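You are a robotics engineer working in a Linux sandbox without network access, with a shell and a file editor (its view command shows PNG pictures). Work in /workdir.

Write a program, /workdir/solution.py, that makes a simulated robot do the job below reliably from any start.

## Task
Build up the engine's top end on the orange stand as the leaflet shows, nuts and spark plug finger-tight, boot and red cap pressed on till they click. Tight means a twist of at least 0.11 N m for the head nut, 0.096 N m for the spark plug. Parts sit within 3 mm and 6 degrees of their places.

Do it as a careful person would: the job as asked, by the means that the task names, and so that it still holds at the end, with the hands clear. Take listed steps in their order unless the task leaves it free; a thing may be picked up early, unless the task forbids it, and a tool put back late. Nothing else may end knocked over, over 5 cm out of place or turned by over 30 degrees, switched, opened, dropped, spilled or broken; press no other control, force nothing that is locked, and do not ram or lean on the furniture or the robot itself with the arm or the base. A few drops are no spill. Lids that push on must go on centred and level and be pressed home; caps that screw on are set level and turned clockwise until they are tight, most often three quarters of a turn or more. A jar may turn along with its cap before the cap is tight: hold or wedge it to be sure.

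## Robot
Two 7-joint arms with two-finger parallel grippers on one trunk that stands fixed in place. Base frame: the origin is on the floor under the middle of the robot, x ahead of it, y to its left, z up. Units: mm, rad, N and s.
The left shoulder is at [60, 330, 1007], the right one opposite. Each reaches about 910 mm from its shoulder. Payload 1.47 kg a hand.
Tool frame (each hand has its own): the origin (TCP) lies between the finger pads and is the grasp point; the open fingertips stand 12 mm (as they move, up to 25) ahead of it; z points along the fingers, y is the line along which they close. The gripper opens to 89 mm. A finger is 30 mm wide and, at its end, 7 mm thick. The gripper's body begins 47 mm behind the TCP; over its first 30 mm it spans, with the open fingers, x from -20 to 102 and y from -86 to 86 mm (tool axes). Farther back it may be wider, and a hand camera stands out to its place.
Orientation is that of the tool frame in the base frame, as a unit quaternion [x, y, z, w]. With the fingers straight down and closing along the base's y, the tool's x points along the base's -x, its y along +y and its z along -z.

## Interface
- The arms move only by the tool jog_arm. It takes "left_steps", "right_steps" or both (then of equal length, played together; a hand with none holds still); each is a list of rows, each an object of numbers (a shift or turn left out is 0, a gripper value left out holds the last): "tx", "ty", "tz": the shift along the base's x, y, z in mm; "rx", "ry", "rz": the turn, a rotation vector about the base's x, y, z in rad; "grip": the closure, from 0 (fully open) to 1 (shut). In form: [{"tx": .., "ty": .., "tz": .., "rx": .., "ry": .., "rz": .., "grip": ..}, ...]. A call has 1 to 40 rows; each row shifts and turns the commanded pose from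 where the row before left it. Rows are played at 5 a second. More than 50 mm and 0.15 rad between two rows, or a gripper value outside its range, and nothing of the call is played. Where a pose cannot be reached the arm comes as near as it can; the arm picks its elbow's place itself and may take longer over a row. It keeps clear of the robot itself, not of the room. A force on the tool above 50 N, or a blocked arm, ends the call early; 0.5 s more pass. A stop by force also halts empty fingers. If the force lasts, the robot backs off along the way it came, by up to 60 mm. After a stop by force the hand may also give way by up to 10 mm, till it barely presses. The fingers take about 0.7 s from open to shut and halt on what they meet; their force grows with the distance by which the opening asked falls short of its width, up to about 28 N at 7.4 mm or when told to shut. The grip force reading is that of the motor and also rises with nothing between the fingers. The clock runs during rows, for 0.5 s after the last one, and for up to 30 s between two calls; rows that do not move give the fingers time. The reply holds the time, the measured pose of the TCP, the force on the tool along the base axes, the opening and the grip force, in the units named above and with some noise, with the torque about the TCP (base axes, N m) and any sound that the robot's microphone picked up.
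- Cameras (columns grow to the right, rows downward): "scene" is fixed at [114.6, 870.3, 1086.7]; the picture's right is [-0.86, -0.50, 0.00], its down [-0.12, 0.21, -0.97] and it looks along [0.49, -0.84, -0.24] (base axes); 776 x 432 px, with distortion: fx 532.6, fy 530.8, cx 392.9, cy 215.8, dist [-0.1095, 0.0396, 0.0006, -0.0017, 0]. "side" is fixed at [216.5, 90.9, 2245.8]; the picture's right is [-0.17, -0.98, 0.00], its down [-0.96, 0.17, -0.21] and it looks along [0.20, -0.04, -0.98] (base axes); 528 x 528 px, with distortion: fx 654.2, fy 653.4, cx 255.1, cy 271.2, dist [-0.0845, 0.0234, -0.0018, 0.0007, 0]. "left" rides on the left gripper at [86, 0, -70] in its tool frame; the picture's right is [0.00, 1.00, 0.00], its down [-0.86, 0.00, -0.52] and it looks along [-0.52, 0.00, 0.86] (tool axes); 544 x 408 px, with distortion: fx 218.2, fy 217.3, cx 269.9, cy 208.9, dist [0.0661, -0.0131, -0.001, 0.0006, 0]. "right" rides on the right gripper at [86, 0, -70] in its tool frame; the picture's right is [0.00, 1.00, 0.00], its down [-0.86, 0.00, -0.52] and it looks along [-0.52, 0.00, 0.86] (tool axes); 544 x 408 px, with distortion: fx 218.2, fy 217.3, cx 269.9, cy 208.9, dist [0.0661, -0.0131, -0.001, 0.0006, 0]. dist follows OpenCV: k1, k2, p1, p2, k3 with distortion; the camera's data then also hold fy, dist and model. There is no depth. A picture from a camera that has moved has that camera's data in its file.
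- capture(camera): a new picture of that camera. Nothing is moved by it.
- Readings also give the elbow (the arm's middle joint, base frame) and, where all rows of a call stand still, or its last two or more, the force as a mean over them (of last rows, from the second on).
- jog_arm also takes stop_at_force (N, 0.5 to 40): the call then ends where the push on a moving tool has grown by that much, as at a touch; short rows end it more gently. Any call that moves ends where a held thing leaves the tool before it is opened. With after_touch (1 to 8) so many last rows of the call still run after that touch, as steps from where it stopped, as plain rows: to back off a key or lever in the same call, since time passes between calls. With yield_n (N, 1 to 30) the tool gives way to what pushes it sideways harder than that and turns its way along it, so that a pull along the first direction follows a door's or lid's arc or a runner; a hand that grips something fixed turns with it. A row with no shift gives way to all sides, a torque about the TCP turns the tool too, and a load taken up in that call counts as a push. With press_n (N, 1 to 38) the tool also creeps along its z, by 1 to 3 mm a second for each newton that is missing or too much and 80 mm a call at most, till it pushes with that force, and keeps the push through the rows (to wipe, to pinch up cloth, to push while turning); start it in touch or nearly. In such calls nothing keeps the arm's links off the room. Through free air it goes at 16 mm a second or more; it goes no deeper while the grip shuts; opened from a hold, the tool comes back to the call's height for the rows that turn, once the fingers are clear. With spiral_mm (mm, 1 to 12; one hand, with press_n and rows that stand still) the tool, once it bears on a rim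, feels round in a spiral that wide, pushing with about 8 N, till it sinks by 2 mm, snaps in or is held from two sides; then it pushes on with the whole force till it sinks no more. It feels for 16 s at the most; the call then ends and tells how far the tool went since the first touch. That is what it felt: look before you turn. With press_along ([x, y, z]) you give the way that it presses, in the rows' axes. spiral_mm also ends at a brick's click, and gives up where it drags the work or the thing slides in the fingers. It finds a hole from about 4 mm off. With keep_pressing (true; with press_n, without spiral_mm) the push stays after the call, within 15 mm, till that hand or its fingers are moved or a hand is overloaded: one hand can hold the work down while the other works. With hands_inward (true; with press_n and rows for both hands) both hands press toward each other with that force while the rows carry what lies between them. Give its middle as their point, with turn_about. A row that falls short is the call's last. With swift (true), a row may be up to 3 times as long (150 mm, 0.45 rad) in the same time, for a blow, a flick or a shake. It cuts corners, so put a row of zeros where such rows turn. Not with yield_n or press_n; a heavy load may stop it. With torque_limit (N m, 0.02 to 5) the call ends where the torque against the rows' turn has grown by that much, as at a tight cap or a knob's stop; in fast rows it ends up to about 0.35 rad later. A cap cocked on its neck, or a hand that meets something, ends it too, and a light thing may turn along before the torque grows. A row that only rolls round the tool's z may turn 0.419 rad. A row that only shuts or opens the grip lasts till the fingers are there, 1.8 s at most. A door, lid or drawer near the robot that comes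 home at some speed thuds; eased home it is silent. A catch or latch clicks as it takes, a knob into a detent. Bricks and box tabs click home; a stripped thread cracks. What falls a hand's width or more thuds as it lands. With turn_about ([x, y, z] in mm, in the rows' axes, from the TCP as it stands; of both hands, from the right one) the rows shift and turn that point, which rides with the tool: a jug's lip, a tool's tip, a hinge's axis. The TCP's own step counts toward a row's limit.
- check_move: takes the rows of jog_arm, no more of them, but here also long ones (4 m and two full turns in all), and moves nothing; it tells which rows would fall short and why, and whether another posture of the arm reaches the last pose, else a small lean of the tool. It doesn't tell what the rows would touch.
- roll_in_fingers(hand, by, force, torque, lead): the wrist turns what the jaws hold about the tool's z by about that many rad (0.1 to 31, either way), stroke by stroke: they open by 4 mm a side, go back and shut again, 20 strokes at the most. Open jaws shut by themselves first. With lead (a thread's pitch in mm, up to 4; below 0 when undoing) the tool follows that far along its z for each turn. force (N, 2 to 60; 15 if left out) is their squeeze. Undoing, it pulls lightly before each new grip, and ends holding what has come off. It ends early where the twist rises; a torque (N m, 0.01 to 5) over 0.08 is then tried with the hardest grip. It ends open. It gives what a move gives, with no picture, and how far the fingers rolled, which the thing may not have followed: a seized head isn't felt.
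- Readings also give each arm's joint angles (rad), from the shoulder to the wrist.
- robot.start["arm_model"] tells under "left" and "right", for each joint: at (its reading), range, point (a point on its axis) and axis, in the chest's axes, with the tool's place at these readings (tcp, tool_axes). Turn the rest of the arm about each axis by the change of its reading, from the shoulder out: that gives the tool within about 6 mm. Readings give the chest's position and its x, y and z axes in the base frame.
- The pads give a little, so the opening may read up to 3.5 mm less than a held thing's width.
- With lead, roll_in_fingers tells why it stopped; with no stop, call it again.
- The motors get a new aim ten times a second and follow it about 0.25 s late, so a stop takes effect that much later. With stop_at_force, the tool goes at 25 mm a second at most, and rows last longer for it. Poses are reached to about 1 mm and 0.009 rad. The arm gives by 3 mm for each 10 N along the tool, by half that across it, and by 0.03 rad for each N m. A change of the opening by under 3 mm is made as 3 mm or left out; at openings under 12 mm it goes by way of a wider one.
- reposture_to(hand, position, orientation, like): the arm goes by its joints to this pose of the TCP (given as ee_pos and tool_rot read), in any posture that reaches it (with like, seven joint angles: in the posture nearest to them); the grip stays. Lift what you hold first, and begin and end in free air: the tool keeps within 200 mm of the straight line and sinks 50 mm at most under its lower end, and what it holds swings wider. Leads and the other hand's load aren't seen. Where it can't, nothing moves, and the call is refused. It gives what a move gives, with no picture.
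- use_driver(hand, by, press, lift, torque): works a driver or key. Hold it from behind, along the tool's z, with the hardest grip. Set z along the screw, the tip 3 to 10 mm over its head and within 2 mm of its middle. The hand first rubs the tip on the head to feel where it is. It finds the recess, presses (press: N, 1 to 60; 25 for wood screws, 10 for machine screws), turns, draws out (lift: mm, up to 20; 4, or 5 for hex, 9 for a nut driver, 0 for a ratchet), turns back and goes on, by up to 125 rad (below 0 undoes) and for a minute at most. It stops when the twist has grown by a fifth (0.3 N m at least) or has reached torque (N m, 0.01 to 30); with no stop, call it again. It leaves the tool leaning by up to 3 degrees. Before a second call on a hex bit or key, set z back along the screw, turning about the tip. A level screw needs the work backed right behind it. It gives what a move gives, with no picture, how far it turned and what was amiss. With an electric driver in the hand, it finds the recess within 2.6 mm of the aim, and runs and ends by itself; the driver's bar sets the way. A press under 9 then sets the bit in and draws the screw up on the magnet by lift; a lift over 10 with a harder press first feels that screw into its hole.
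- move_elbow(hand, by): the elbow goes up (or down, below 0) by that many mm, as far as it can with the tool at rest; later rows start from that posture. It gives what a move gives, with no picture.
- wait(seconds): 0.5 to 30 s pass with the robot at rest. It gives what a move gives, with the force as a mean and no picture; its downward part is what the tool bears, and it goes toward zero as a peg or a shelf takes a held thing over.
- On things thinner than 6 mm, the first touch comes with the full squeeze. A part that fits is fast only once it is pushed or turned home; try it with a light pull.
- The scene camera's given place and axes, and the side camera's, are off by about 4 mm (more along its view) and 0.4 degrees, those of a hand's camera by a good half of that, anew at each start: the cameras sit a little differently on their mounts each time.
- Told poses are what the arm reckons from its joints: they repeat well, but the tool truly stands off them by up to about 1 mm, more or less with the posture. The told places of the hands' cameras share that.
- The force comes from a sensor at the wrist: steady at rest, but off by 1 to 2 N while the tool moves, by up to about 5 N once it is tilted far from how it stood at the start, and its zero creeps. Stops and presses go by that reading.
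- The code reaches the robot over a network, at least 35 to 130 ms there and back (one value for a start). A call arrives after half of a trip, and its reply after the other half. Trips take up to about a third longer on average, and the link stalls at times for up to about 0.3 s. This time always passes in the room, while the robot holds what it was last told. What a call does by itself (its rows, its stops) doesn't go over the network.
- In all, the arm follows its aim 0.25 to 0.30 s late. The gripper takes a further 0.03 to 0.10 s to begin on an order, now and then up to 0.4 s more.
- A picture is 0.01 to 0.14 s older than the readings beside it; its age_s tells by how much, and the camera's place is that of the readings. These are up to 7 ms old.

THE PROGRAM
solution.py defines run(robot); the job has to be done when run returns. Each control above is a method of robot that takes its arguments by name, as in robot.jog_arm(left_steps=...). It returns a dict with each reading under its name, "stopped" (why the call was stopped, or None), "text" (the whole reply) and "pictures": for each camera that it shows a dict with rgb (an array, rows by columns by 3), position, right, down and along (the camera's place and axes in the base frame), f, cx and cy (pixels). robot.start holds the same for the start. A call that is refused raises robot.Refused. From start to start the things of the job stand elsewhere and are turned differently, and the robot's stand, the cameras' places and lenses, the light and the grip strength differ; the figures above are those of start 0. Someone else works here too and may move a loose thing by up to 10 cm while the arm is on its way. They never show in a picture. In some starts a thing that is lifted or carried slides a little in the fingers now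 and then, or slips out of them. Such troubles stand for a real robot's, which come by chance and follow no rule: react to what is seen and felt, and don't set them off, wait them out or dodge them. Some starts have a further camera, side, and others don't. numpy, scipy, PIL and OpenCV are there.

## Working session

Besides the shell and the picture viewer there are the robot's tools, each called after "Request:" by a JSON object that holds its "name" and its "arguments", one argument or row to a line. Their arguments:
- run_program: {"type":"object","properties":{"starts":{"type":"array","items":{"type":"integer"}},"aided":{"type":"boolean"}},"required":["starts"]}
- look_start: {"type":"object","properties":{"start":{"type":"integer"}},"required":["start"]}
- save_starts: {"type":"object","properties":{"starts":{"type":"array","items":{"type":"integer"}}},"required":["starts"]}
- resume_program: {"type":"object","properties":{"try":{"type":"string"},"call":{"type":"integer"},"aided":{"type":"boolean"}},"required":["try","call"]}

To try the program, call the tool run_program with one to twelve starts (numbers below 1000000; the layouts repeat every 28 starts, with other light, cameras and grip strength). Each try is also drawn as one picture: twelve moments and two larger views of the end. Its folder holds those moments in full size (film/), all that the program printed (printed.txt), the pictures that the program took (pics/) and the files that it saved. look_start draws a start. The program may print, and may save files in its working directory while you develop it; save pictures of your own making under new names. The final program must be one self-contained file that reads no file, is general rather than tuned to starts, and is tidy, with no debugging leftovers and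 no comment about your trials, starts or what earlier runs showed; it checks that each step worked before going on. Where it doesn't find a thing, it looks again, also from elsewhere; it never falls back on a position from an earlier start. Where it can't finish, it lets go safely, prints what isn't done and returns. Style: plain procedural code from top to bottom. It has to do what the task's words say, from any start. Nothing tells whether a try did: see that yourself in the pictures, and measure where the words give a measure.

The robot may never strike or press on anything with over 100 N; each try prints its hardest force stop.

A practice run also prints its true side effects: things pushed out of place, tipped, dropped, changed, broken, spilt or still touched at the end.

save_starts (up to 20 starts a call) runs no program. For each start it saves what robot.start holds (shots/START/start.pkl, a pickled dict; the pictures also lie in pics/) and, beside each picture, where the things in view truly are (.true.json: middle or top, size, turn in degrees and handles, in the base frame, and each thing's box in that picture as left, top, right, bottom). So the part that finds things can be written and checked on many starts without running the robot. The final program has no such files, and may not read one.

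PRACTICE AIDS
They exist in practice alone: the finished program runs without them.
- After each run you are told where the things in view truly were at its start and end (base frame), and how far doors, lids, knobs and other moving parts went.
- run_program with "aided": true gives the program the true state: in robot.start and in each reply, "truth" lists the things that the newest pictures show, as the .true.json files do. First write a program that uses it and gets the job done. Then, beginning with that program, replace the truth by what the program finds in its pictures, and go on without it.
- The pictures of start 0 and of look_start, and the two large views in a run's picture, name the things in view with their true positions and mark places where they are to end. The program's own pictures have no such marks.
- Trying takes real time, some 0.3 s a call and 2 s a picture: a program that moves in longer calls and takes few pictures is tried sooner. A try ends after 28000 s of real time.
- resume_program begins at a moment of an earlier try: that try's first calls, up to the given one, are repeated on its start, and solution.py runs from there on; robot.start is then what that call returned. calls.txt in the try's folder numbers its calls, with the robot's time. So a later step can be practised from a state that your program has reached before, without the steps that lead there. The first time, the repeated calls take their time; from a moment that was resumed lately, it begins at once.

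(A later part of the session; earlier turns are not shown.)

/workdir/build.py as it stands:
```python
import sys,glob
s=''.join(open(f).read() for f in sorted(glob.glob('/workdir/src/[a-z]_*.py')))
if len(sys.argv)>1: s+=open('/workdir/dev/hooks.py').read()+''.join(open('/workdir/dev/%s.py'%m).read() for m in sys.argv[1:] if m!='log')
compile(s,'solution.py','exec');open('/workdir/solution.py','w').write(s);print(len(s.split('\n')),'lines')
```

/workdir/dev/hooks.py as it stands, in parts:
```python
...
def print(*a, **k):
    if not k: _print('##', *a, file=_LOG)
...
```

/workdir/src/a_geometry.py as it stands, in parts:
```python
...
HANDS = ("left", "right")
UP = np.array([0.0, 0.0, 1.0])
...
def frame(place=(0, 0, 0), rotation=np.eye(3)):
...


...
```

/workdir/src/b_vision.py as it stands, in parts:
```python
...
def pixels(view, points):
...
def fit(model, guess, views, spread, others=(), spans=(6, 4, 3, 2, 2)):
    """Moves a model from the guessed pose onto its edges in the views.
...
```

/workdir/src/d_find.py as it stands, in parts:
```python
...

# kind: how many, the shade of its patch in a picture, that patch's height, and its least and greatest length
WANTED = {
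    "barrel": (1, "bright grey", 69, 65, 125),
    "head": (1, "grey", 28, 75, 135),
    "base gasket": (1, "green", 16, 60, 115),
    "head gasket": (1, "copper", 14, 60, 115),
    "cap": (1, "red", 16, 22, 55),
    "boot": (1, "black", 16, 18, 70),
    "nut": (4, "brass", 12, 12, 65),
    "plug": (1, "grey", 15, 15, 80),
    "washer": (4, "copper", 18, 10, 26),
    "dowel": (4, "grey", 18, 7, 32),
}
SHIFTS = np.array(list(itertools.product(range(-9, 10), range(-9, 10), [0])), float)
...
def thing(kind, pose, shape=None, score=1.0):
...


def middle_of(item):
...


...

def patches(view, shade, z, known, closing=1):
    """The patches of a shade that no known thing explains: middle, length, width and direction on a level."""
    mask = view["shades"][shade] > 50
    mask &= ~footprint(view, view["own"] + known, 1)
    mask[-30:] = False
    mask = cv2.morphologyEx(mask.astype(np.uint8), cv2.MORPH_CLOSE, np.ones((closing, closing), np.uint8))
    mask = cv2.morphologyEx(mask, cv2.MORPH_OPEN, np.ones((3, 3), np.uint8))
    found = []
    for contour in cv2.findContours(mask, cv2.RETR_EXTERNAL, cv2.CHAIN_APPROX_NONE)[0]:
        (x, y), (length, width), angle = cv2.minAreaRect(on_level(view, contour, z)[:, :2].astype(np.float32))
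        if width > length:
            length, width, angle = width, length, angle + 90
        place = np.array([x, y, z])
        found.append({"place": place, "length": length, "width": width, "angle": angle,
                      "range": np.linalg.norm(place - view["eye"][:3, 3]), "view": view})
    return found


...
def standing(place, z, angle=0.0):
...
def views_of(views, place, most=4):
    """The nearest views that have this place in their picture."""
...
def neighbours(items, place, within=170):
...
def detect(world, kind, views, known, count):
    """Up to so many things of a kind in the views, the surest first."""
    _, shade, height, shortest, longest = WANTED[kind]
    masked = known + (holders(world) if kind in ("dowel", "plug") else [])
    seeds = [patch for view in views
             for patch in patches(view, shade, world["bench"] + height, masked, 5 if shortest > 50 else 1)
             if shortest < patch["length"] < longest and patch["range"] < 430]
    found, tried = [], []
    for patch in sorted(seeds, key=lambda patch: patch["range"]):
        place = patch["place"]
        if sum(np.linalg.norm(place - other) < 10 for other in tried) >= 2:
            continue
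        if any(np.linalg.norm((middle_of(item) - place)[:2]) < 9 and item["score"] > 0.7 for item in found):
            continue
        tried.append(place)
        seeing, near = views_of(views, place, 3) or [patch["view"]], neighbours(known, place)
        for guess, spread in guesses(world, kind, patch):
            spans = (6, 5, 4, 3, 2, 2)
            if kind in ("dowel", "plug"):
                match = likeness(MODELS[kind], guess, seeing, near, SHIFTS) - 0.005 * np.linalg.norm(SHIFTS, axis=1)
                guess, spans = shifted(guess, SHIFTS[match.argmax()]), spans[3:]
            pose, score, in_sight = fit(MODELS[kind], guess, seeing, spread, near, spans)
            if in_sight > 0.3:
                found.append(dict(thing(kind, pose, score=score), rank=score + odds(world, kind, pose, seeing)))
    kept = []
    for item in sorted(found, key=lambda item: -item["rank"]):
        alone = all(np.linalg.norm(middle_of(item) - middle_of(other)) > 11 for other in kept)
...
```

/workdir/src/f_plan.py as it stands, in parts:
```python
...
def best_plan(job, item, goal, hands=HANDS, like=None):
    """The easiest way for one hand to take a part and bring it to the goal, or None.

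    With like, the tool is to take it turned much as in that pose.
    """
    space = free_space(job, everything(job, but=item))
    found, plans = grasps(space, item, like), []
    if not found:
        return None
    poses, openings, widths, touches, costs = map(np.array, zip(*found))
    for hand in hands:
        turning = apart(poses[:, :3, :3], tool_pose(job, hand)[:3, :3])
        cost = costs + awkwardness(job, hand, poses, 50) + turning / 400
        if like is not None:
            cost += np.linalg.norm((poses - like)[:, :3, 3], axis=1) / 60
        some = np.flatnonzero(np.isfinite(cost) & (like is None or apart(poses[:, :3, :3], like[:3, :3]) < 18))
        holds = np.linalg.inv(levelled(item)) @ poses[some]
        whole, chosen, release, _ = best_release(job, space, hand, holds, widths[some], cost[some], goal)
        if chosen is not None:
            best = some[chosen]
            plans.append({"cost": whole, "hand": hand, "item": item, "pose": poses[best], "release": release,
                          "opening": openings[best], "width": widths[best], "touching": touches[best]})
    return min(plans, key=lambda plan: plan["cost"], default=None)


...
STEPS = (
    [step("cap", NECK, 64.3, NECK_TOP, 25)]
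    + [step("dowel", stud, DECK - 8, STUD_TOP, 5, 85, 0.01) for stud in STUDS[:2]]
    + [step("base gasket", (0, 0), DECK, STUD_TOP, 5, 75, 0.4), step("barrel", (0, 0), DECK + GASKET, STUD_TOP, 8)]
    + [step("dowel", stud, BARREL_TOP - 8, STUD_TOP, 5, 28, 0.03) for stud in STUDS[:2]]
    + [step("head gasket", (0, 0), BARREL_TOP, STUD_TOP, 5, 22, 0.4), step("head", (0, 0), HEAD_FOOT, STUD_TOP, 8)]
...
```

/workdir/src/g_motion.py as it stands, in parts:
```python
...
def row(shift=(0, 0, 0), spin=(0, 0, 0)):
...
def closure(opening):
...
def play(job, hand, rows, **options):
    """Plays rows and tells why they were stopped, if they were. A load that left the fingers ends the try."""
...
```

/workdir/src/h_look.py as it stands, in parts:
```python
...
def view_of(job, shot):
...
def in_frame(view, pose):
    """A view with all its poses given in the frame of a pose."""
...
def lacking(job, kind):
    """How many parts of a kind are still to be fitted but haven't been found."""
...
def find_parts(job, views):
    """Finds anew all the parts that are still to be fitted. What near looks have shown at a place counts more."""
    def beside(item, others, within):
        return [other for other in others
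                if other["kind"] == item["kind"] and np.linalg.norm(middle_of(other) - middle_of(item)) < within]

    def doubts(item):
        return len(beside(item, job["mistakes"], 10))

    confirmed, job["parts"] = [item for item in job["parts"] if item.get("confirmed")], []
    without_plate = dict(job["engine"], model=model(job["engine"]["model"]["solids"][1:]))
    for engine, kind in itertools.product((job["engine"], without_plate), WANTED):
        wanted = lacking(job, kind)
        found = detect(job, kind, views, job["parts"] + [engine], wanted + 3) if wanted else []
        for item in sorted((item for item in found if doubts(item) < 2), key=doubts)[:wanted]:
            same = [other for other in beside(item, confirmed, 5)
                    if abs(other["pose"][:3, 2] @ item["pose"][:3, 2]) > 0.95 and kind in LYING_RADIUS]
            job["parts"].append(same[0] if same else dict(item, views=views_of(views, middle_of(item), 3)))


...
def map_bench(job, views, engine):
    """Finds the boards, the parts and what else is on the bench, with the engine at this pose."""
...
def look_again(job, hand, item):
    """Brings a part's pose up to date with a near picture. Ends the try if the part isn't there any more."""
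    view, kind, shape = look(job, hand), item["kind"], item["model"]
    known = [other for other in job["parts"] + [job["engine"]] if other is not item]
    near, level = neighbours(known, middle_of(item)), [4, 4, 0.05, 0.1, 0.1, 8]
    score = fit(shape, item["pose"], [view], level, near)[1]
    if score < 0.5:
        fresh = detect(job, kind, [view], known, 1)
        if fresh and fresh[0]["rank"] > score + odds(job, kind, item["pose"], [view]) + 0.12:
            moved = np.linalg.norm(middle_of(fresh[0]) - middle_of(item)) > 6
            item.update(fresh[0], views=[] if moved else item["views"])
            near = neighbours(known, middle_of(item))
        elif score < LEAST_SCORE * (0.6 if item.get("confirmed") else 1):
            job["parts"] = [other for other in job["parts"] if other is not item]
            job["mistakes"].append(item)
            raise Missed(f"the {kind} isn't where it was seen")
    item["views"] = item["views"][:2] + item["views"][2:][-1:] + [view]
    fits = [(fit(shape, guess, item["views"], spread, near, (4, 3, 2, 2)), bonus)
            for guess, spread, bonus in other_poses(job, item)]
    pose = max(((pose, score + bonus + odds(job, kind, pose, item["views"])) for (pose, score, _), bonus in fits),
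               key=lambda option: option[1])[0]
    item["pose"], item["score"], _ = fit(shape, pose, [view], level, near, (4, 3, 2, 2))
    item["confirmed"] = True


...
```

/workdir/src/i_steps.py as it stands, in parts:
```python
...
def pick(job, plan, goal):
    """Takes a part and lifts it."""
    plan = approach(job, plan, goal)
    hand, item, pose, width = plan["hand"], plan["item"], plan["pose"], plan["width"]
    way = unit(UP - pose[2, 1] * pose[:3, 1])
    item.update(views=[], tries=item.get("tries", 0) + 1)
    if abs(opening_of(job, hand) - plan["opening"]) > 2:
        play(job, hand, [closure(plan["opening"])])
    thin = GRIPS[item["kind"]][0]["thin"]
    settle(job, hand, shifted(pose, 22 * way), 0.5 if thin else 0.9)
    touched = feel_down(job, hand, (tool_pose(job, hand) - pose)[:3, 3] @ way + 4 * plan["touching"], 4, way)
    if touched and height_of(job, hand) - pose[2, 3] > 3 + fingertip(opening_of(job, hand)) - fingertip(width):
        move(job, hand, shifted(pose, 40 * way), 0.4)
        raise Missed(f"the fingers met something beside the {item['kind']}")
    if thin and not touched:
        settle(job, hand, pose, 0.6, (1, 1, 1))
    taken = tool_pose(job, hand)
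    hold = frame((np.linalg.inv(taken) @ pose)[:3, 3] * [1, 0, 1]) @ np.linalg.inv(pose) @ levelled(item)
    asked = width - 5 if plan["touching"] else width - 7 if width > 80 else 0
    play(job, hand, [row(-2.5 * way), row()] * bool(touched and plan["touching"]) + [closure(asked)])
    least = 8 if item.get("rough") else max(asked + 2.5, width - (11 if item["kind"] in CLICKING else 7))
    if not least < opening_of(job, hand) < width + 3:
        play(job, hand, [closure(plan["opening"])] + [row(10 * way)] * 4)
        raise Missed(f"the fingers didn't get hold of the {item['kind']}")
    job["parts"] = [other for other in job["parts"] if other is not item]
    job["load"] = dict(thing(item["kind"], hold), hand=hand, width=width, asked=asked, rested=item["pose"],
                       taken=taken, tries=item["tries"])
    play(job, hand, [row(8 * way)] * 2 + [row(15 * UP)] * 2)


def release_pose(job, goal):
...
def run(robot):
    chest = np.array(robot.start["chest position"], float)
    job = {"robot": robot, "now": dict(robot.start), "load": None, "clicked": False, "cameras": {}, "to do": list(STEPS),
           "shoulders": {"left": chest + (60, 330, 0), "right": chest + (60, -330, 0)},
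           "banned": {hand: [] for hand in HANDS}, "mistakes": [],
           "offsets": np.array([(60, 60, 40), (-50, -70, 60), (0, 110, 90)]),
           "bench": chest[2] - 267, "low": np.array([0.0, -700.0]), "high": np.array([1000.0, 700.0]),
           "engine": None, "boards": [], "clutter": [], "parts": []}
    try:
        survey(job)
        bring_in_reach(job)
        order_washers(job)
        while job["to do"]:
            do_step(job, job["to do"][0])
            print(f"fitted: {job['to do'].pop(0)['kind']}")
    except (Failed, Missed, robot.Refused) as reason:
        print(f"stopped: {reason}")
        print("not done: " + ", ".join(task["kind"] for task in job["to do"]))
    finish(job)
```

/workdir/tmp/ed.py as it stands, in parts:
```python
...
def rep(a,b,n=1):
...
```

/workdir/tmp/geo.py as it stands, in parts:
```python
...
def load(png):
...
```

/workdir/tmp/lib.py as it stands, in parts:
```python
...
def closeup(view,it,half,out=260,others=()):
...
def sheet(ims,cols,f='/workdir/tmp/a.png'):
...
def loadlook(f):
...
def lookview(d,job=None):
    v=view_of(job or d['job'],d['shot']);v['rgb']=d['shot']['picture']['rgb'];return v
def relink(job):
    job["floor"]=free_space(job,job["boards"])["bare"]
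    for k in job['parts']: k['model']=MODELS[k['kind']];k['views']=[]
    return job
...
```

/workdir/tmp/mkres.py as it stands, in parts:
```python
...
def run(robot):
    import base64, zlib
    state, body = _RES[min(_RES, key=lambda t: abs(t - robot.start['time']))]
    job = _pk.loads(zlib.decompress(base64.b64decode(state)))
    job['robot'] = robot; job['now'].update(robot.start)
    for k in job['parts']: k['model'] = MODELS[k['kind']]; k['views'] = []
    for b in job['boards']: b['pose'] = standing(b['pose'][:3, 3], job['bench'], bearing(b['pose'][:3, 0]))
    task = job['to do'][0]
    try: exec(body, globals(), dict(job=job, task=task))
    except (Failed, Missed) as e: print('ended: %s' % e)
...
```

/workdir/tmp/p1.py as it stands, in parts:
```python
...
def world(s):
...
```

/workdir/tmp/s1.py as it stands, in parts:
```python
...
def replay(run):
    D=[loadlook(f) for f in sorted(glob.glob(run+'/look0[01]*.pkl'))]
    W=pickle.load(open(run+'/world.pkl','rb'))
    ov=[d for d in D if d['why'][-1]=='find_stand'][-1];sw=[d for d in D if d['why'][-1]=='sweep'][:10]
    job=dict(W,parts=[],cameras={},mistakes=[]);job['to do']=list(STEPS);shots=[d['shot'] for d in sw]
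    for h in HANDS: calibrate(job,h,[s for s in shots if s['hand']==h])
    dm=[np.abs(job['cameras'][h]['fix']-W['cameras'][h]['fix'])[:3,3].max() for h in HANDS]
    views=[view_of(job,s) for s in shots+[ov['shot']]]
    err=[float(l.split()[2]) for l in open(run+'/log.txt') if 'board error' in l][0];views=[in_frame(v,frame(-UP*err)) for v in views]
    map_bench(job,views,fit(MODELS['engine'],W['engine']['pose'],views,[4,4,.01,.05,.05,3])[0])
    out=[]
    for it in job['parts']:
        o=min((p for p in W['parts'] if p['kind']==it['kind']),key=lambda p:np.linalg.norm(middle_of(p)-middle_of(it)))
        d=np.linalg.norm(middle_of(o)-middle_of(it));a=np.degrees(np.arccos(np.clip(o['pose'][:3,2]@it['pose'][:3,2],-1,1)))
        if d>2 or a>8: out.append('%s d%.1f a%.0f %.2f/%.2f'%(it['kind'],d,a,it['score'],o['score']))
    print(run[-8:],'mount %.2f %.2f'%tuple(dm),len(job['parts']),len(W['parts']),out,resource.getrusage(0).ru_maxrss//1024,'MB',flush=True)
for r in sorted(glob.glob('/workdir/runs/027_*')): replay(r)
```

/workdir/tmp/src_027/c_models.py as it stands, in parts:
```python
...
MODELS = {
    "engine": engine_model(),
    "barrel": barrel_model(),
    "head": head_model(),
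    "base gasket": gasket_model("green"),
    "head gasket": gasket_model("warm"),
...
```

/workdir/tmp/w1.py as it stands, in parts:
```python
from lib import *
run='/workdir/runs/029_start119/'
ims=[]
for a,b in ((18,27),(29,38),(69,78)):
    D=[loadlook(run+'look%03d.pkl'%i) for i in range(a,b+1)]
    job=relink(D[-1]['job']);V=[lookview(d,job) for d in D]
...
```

View /workdir/tmp/a.png

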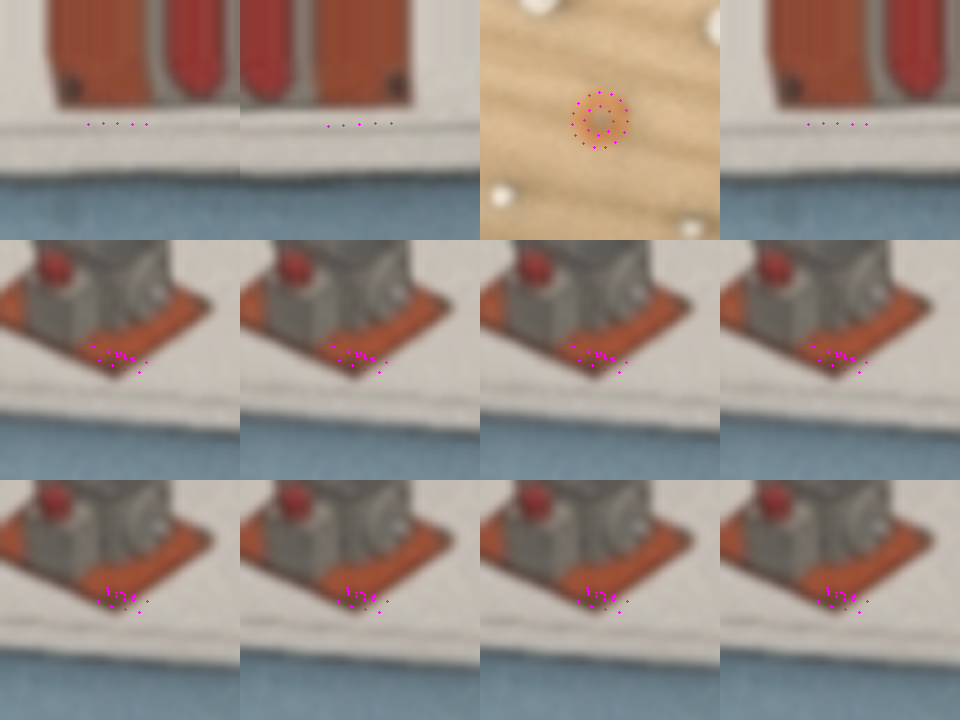

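```bash
cd /workdir/tmp; cat > w2.py <<'EOF'
from lib import *
run='/workdir/runs/029_start119/'
ims=[]
for a,b in ((18,27),(29,38),(69,78)):
    D=[loadlook(run+'look%03d.pkl'%i) for i in range(a,b+1)]
    job=relink(D[-1]['job']);V=[lookview(d,job) for d in D]
    P=np.array([568,-57,751.]) if a<60 else np.array([565,-53,751.])
    for v in views_of(V,P,3):
        u=pixels(v,P[None])[0];r=14
        cut=lambda m:cv2.resize(m[int(u[1])-r:int(u[1])+r,int(u[0])-r:int(u[0])+r],(140,140),interpolation=0)
        ims+=[cut(v['rgb'][:,:,::-1].copy()),cut(np.dstack([v['shades']['copper']*2]*3))]
        print(np.linalg.norm(v['eye'][:3,3]-P).round(),cut(v['shades']['copper']).max(),[(p['length'].__round__(1),p['width'].__round__(1)) for c in (1,3,5) for p in patches(v,'copper',758,[],c) if np.linalg.norm(p['place']-P)<20])
sheet(ims,6)
EOF
OMP_NUM_THREADS=1 python w2.py
```

```text
332.0 95 [(14.1, 14.1), (14.1, 14.1), (14.1, 14.1)]
346.0 61 []
376.0 96 [(13.9, 9.4), (13.9, 11.0), (13.9, 12.5)]
364.0 22 []
377.0 55 []
378.0 96 [(9.8, 4.2), (3.1, 3.1), (10.8, 7.7), (3.1, 3.1), (13.9, 13.8)]
364.0 22 []
375.0 59 []
380.0 95 [(7.7, 6.1), (6.2, 3.0), (13.8, 13.7), (13.8, 13.7)]
```

View /workdir/tmp/a.png

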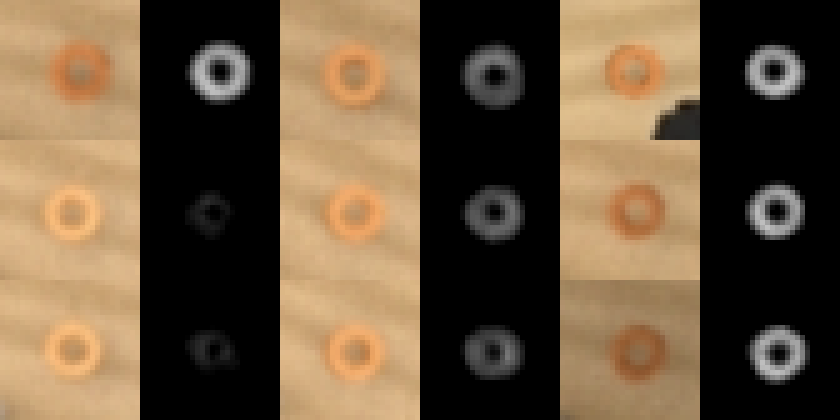

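```bash
cd /workdir/tmp; cat ed.py; cat > e22.py <<'EOF'
from ed import *
rep('''# kind: how many, the shade of its patch in a picture, that patch's height, and its least and greatest length
WANTED = {
    "barrel": (1, "bright grey", 69, 65, 125),
    "head": (1, "grey", 28, 75, 135),
    "base gasket": (1, "green", 16, 60, 115),
    "head gasket": (1, "copper", 14, 60, 115),
    "cap": (1, "red", 16, 22, 55),
    "boot": (1, "black", 16, 18, 70),
    "nut": (4, "brass", 12, 12, 65),
    "plug": (1, "grey", 15, 15, 80),
    "washer": (4, "copper", 18, 10, 26),
    "dowel": (4, "grey", 18, 7, 32),
}''','''# kind: the shade of its patch in a picture, the gaps to close in it (px), its height, its least and greatest length
WANTED = {
    "barrel": ("bright grey", 5, 69, 65, 125),
    "head": ("grey", 5, 28, 75, 135),
    "base gasket": ("green", 5, 16, 60, 115),
    "head gasket": ("copper", 5, 14, 60, 115),
    "cap": ("red", 1, 16, 22, 55),
    "boot": ("black", 1, 16, 18, 70),
    "nut": ("brass", 1, 12, 12, 65),
    "plug": ("grey", 1, 15, 15, 80),
    "washer": ("copper", 5, 18, 10, 26),
    "dowel": ("grey", 1, 18, 7, 32),
}''')
rep('    _, shade, height, shortest, longest = WANTED[kind]','    shade, closing, height, shortest, longest = WANTED[kind]')
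rep('masked, 5 if shortest > 50 else 1)','masked, closing)')
rep('def patches(view, shade, z, known, closing=1):','def patches(view, shade, z, known, closing):')
rep('''    for engine, kind in itertools.product((job["engine"], without_plate), WANTED):
        wanted = lacking(job, kind)
        found = detect(job, kind, views, job["parts"] + [engine], wanted + 3) if wanted else []''',
'''    leaflets = [item for item in job["clutter"] if item["kind"] == "leaflet"]
    for known, kind in itertools.product(([job["engine"]] + leaflets, [without_plate]), WANTED):
        wanted = lacking(job, kind)
        found = detect(job, kind, views, job["parts"] + known, wanted + 3) if wanted else []''')
rep('''    item.update(views=[], tries=item.get("tries", 0) + 1)
''','''    item.update(views=[], confirmed=False, tries=item.get("tries", 0) + 1)
    job["tried"].append(pose)
''')
rep('''    play(job, hand, [row(-2.5 * way), row()] * bool(touched and plan["touching"]) + [closure(asked)])
''','''    bear_down = [row(-2.5 * way), row()] + [closure(width + by) for by in (5, 2, -1) if width + by < plan["opening"] - 3]
    play(job, hand, bear_down * bool(touched and plan["touching"]) + [closure(asked)])
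''')
rep('''    job["parts"] = [other for other in job["parts"] if other is not item]
    job["load"] = dict(thing(item["kind"], hold), hand=hand, width=width, asked=asked, rested=item["pose"],
                       taken=taken, tries=item["tries"])
    play(job, hand, [row(8 * way)] * 2 + [row(15 * UP)] * 2)
''','''    job["load"] = dict(thing(item["kind"], hold), hand=hand, width=width, asked=asked, rested=item["pose"],
                       taken=taken, tries=item["tries"])
    play(job, hand, [row(8 * way)] * 2 + [row(15 * UP)] * 2)
    job["parts"] = [other for other in job["parts"] if other is not item]
''')
rep('''    With like, the tool is to take it turned much as in that pose.
''','''    With like, the tool is to take it turned much as in that pose. A grasp that was tried before costs more.
''')
rep('''    poses, openings, widths, touches, costs = map(np.array, zip(*found))
''','''    poses, openings, widths, touches, costs = map(np.array, zip(*found))
    for pose in job["tried"]:
        costs += (np.linalg.norm((poses - pose)[:, :3, 3], axis=1) < 25) * (np.abs(poses[:, :3, 1] @ pose[:3, 1]) > 0.98)
''')
rep('"banned": {hand: [] for hand in HANDS}, "mistakes": [],','"banned": {hand: [] for hand in HANDS}, "tried": [], "mistakes": [],')
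EOF
python e22.py; sed -i "s/job\['robot'\] = robot;/job.setdefault('tried', []); job['robot'] = robot;/" mkres.py; sed -i 's/^def relink(job):/def relink(job):\n    job.setdefault("tried",[])/' lib.py; OMP_NUM_THREADS=1 python w1.py;  OMP_NUM_THREADS=1 python s1.py
```

```text
import glob
def rep(a,b,n=1):
    F=[f for f in sorted(glob.glob('/workdir/src/*.py'))+['/workdir/dev/hooks.py'] if a in open(f).read()]
    assert len(F)==1 and open(F[0]).read().count(a)==n,(F,a[:70],[open(f).read().count(a) for f in F])
    s=open(F[0]).read();open(F[0],'w').write(s.replace(a,b))
def fn(name,new):
    "replace a whole top-level function"
    import re
    for f in sorted(glob.glob('/workdir/src/*.py')):
        s=open(f).read();m=re.search(r'^def %s\(.*?(?=\n\n\n\S|\n\n# ---|\n*\Z)'%name,s,re.S|re.M)
        if m:
            open(f,'w').write(s[:m.start()]+new.strip('\n')+s[m.end():] if new.strip() else s[:m.start()]+s[m.end():].lstrip('\n'));return
    raise KeyError(name)
0.2114863395690918 1 []
[906.16   8.84 748.77] 0.67 0.67 tilt 52
[914.35 -31.1  748.85] 0.56 0.56 tilt 51
[570.56 -58.66 757.97] 0.36 0.36 tilt 1
0.15653657913208008 1 []
[568.78 -57.22 750.88] 0.69 0.69 tilt 0
[883.41 142.78 748.99] 0.39 0.39 tilt 58
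0.1288158893585205 1 []
[566.24 -52.97 750.8 ] 0.70 0.70 tilt 0
[884.33 142.95 748.88] 0.39 0.39 tilt 55
start112 mount 0.00 0.00 19 19 [] 260 MB
start113 mount 0.01 0.00 19 19 [] 262 MB
start114 mount 0.00 0.00 19 19 [] 263 MB
start115 mount 0.00 0.00 19 19 [] 263 MB
start116 mount 0.00 0.01 19 19 [] 263 MB
start117 mount 0.00 0.00 19 19 [] 263 MB
start118 mount 0.00 0.00 19 19 ['nut d2.6 a173 0.87/0.87'] 263 MB
start119 mount 0.01 0.01 19 19 [] 263 MB
start120 mount 0.00 0.00 19 19 ['nut d1.1 a152 0.70/0.74'] 271 MB
start121 mount 0.01 0.00 19 19 [] 271 MB
start122 mount 0.00 0.00 18 19 ['washer d70.0 a52 0.52/0.83'] 271 MB
start123 mount 0.00 0.00 19 19 [] 271 MB
```

```bash
cd /workdir/tmp; grep -E "search|SURVEY|^ *(washer|nut|plug|boot|dowel|cap) " ../runs/027_start122/log.txt | head -30; cat > w3.py <<'EOF'
exec(open('s1.py').read().split('def replay')[0])
run='/workdir/runs/027_start122'
D=[loadlook(f) for f in sorted(glob.glob(run+'/look0[012]*.pkl'))]
W=pickle.load(open(run+'/world.pkl','rb'))
ov=[d for d in D if d['why'][-1]=='find_stand'][-1];sw=[d for d in D if d['why'][-1]=='sweep'][:10]
job=dict(W,parts=[],mistakes=[]);job['to do']=list(STEPS);shots=[d['shot'] for d in sw]
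views=[dict(view_of(job,s),rgb=s['picture']['rgb']) for s in shots+[ov['shot']]]
err=[float(l.split()[2]) for l in open(run+'/log.txt') if 'board error' in l][0];views=[in_frame(v,frame(-UP*err)) for v in views]
map_bench(job,views,fit(MODELS['engine'],W['engine']['pose'],views,[4,4,.01,.05,.05,3])[0])
for it in job['parts']: print(it['kind'],middle_of(it),round(it['score'],2))
ims=[]
for it in [p for p in W['parts']+job['parts'] if p['kind']=='washer']:
    it['model']=MODELS['washer']
    for v in (views_of(views,middle_of(it),3)*3)[:3]: ims.append(closeup(v,it,30,150))
sheet(ims,6)
EOF
OMP_NUM_THREADS=1 python w3.py
```

```text
  search {}
 SURVEY [658.4 131.  740.9] az97.8 tilt0.0 60.3
    cap 0.84 [581.  369.6 756.5] az-0.1 tilt0.1
    boot 0.85 [659.4 420.9 758.8] az-84.2 tilt89.4
    nut 0.93 [563.9 -80.  756.8] az-143.8 tilt90.1
    nut 0.93 [ 559.  -163.   757.1] az149.6 tilt89.2
    nut 0.86 [ 816.6 -168.3  757.5] az92.9 tilt93.6
    nut 0.80 [809.3  99.  749.5] az162.4 tilt86.8
    plug 0.66 [685.1 297.8 758.3] az-33.1 tilt91.1
    washer 0.87 [ 655.1 -162.8  759. ] az0.0 tilt0.8
    washer 0.83 [653.4 -42.7 758.9] az0.0 tilt1.4
    washer 0.83 [ 656.1 -222.9  759.4] az0.0 tilt2.5
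    washer 0.82 [ 654.1 -102.6  758.9] az-0.0 tilt1.0
    dowel 0.53 [592.1 248.8 757.5] az-0.0 tilt0.1
    dowel 0.53 [646.7 525.4 757.1] az-0.0 tilt0.1
    dowel 0.52 [691.7 531.8 757.5] az-0.0 tilt0.1
    dowel 0.42 [533.3 288.2 748.4] az-0.0 tilt0.0
  search {}
  search {}
  search {}
  search {'washer': 1}
  search {'washer': 1}
  search {'washer': 1}
barrel [762.06 321.7  779.91] 0.84
head [748.75 -64.82 763.71] 0.71
base gasket [740.88 445.92 755.47] 0.87
cap [580.97 369.63 756.53] 0.84
boot [659.38 420.87 758.87] 0.85
nut [563.95 -79.96 756.81] 0.93
nut [ 559.01 -163.02  757.08] 0.93
nut [ 816.6  -168.29  757.53] 0.86
nut [809.37  99.01 749.48] 0.81
plug [685.22 297.62 758.05] 0.66
washer [ 655.07 -162.84  759.04] 0.87
washer [653.43 -42.71 758.96] 0.84
washer [ 654.15 -102.56  758.92] 0.82
washer [ 722.48 -244.46  757.04] 0.52
dowel [592.06 248.84 757.5 ] 0.53
dowel [646.67 525.42 757.08] 0.53
dowel [691.69 531.84 757.5 ] 0.52
dowel [532.95 288.12 748.34] 0.44
```

View /workdir/tmp/a.png

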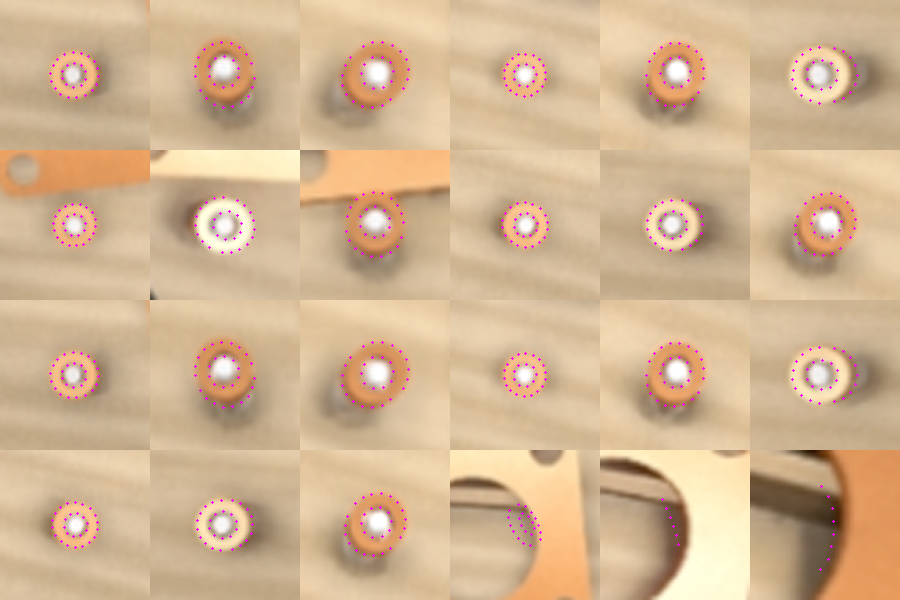

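```bash
cd /workdir/tmp; cat >> w3.py <<'EOF'
for c in W['clutter']+job['clutter']: print(c['kind'],c['model']['corners'].min(0),c['model']['corners'].max(0))
g=[p for p in W['parts'] if p['kind']=='head gasket'][0];print(middle_of(g),g['score'])
known=[p for p in job['parts'] if p['kind'] in('barrel','head','base gasket')]+[job['engine']]
for lf in ([],[c for c in W['clutter'] if c['kind']=='leaflet']):
    print([(p['place'].round().tolist(),round(p['length']),round(p['range'])) for v in views for p in patches(v,'copper',754,known+lf,5) if p['length']>40])
    print([(middle_of(p),p['score']) for p in detect(job,'head gasket',views,known+lf,3)])
EOF
OMP_NUM_THREADS=1 python w3.py | tail -n +19
```

```text
rag [778.   554.   740.95] [899.   747.   800.95]
leaflet [881.    42.   740.95] [1077.    469.   1010.95]
rag [778.   554.   740.95] [899.   747.   800.95]
leaflet [881.    42.   740.95] [1077.    469.   1010.95]
[ 714.52 -225.4   754.54] 0.5745952978224566
[([922.0, 169.0, 754.0], 45, 398), ([916.0, 121.0, 754.0], 42, 393), ([697.0, -228.0, 754.0], 88, 256), ([676.0, -232.0, 754.0], 85, 328), ([707.0, -227.0, 754.0], 107, 397), ([921.0, 173.0, 754.0], 46, 501), ([917.0, 123.0, 754.0], 40, 493)]
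[]
[([697.0, -228.0, 754.0], 88, 256), ([676.0, -232.0, 754.0], 85, 328), ([707.0, -227.0, 754.0], 107, 397)]
[]
```

```bash
cd /workdir/tmp; cat > w4.py <<'EOF'
exec(open('s1.py').read().split('def replay')[0])
for run in sorted(glob.glob('/workdir/runs/027_*')):
    D=[loadlook(f) for f in sorted(glob.glob(run+'/look0[01]*.pkl'))]
    W=relink(pickle.load(open(run+'/world.pkl','rb')))
    ov=[d for d in D if d['why'][-1]=='find_stand'][-1];sw=[d for d in D if d['why'][-1]=='sweep'][:10]
    views=[view_of(W,d['shot']) for d in sw+[ov]]
    err=[float(l.split()[2]) for l in open(run+'/log.txt') if 'board error' in l][0];views=[in_frame(v,frame(-UP*err)) for v in views]
    known=[p for p in W['parts'] if p['kind'] in('barrel','head')]+[W['engine']]
    for kind in ('head gasket',):
        g=[p for p in W['parts'] if p['kind']==kind][0];sh,cl,h,a,b=WANTED[kind];out=[]
        for p in [p for v in views for p in patches(v,sh,W['bench']+h,known,5) if 45<p['length']<135 and p['range']<430 and np.linalg.norm(p['place']-middle_of(g))<60]:
            seeing=views_of(views,p['place'],3);r=[]
            for angs,spans in (((0,),(6,5,4,3,2,2)),((0,),(14,10,8,6,4,3,2,2)),((0,30,60),(14,10,8,6,4,3,2,2))):
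                r.append(max(fit(MODELS[kind],standing(p['place'],p['place'][2],p['angle']+t),seeing,[10,10,6,8,8,10],neighbours(known,p['place']),spans)[1] for t in angs))
            out.append('L%d d%d '%(p['length'],np.linalg.norm(p['place']-middle_of(g)))+'/'.join('%d'%(100*x) for x in r))
        print(run[-3:],round(g['score'],2),out)
EOF
OMP_NUM_THREADS=1 python w4.py
```

```text
112 0.7 ['L86 d1 70/70/70', 'L84 d2 69/69/69', 'L56 d30 8/12/15']
113 0.75 ['L89 d0 74/74/74', 'L87 d1 74/74/74', 'L108 d27 8/8/10', 'L94 d3 65/74/74']
114 0.72 ['L72 d20 14/21/21', 'L91 d2 72/72/72', 'L93 d3 70/72/72', 'L94 d4 70/72/72']
115 0.75 ['L87 d7 73/75/75', 'L81 d5 74/75/75', 'L80 d18 14/22/22', 'L89 d14 17/37/37']
116 0.76 ['L90 d4 75/77/77', 'L87 d2 76/77/77', 'L91 d5 73/77/77']
117 0.52 ['L90 d7 47/58/58', 'L87 d4 52/57/57', 'L53 d41 10/12/12']
118 0.73 ['L80 d7 45/74/74', 'L87 d2 73/74/74', 'L91 d2 71/74/74', 'L92 d3 69/74/74']
119 0.72 ['L90 d13 19/44/44', 'L72 d40 10/12/12', 'L95 d26 12/14/15', 'L92 d6 71/72/72']
120 0.74 ['L72 d23 6/14/14', 'L83 d8 36/74/74', 'L96 d2 73/74/74', 'L92 d0 70/74/74']
121 0.71 ['L92 d2 71/72/72', 'L85 d5 69/72/72', 'L88 d2 70/72/72', 'L85 d4 68/72/72']
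122 0.57 ['L88 d17 19/19/19', 'L85 d39 11/11/11', 'L106 d8 17/45/45']
123 0.7 ['L86 d4 70/71/71', 'L87 d3 70/71/71', 'L88 d14 13/62/62', 'L96 d3 70/71/71']
```

```bash
cd /workdir/tmp; cat > e23.py <<'EOF'
from ed import *
rep('''            spans = (6, 5, 4, 3, 2, 2)
''','''            spans = (14, 10, 8, 6, 4, 3, 2, 2) if kind.endswith("gasket") else (6, 5, 4, 3, 2, 2)
''')
EOF
python e23.py; OMP_NUM_THREADS=1 python s1.py; cd ..; rm -rf runs/031_start*/look*.pkl runs/032_start*/look*.pkl runs/03[12]_start*/pics; python build.py log; df -h . | tail -1
```

```text
start112 mount 0.00 0.00 19 19 [] 260 MB
start113 mount 0.01 0.00 19 19 [] 263 MB
start114 mount 0.00 0.00 19 19 [] 263 MB
start115 mount 0.00 0.00 19 19 [] 263 MB
start116 mount 0.00 0.01 19 19 [] 263 MB
start117 mount 0.00 0.00 19 19 [] 263 MB
start118 mount 0.00 0.00 19 19 ['nut d2.6 a173 0.87/0.87'] 263 MB
start119 mount 0.01 0.01 19 19 [] 263 MB
start120 mount 0.00 0.00 19 19 ['nut d1.1 a152 0.70/0.74'] 263 MB
start121 mount 0.01 0.00 19 19 [] 263 MB
start122 mount 0.00 0.00 19 19 [] 263 MB
start123 mount 0.00 0.00 19 19 [] 263 MB
2267 lines
/dev/vda        252G   25G   57G  31% /
```

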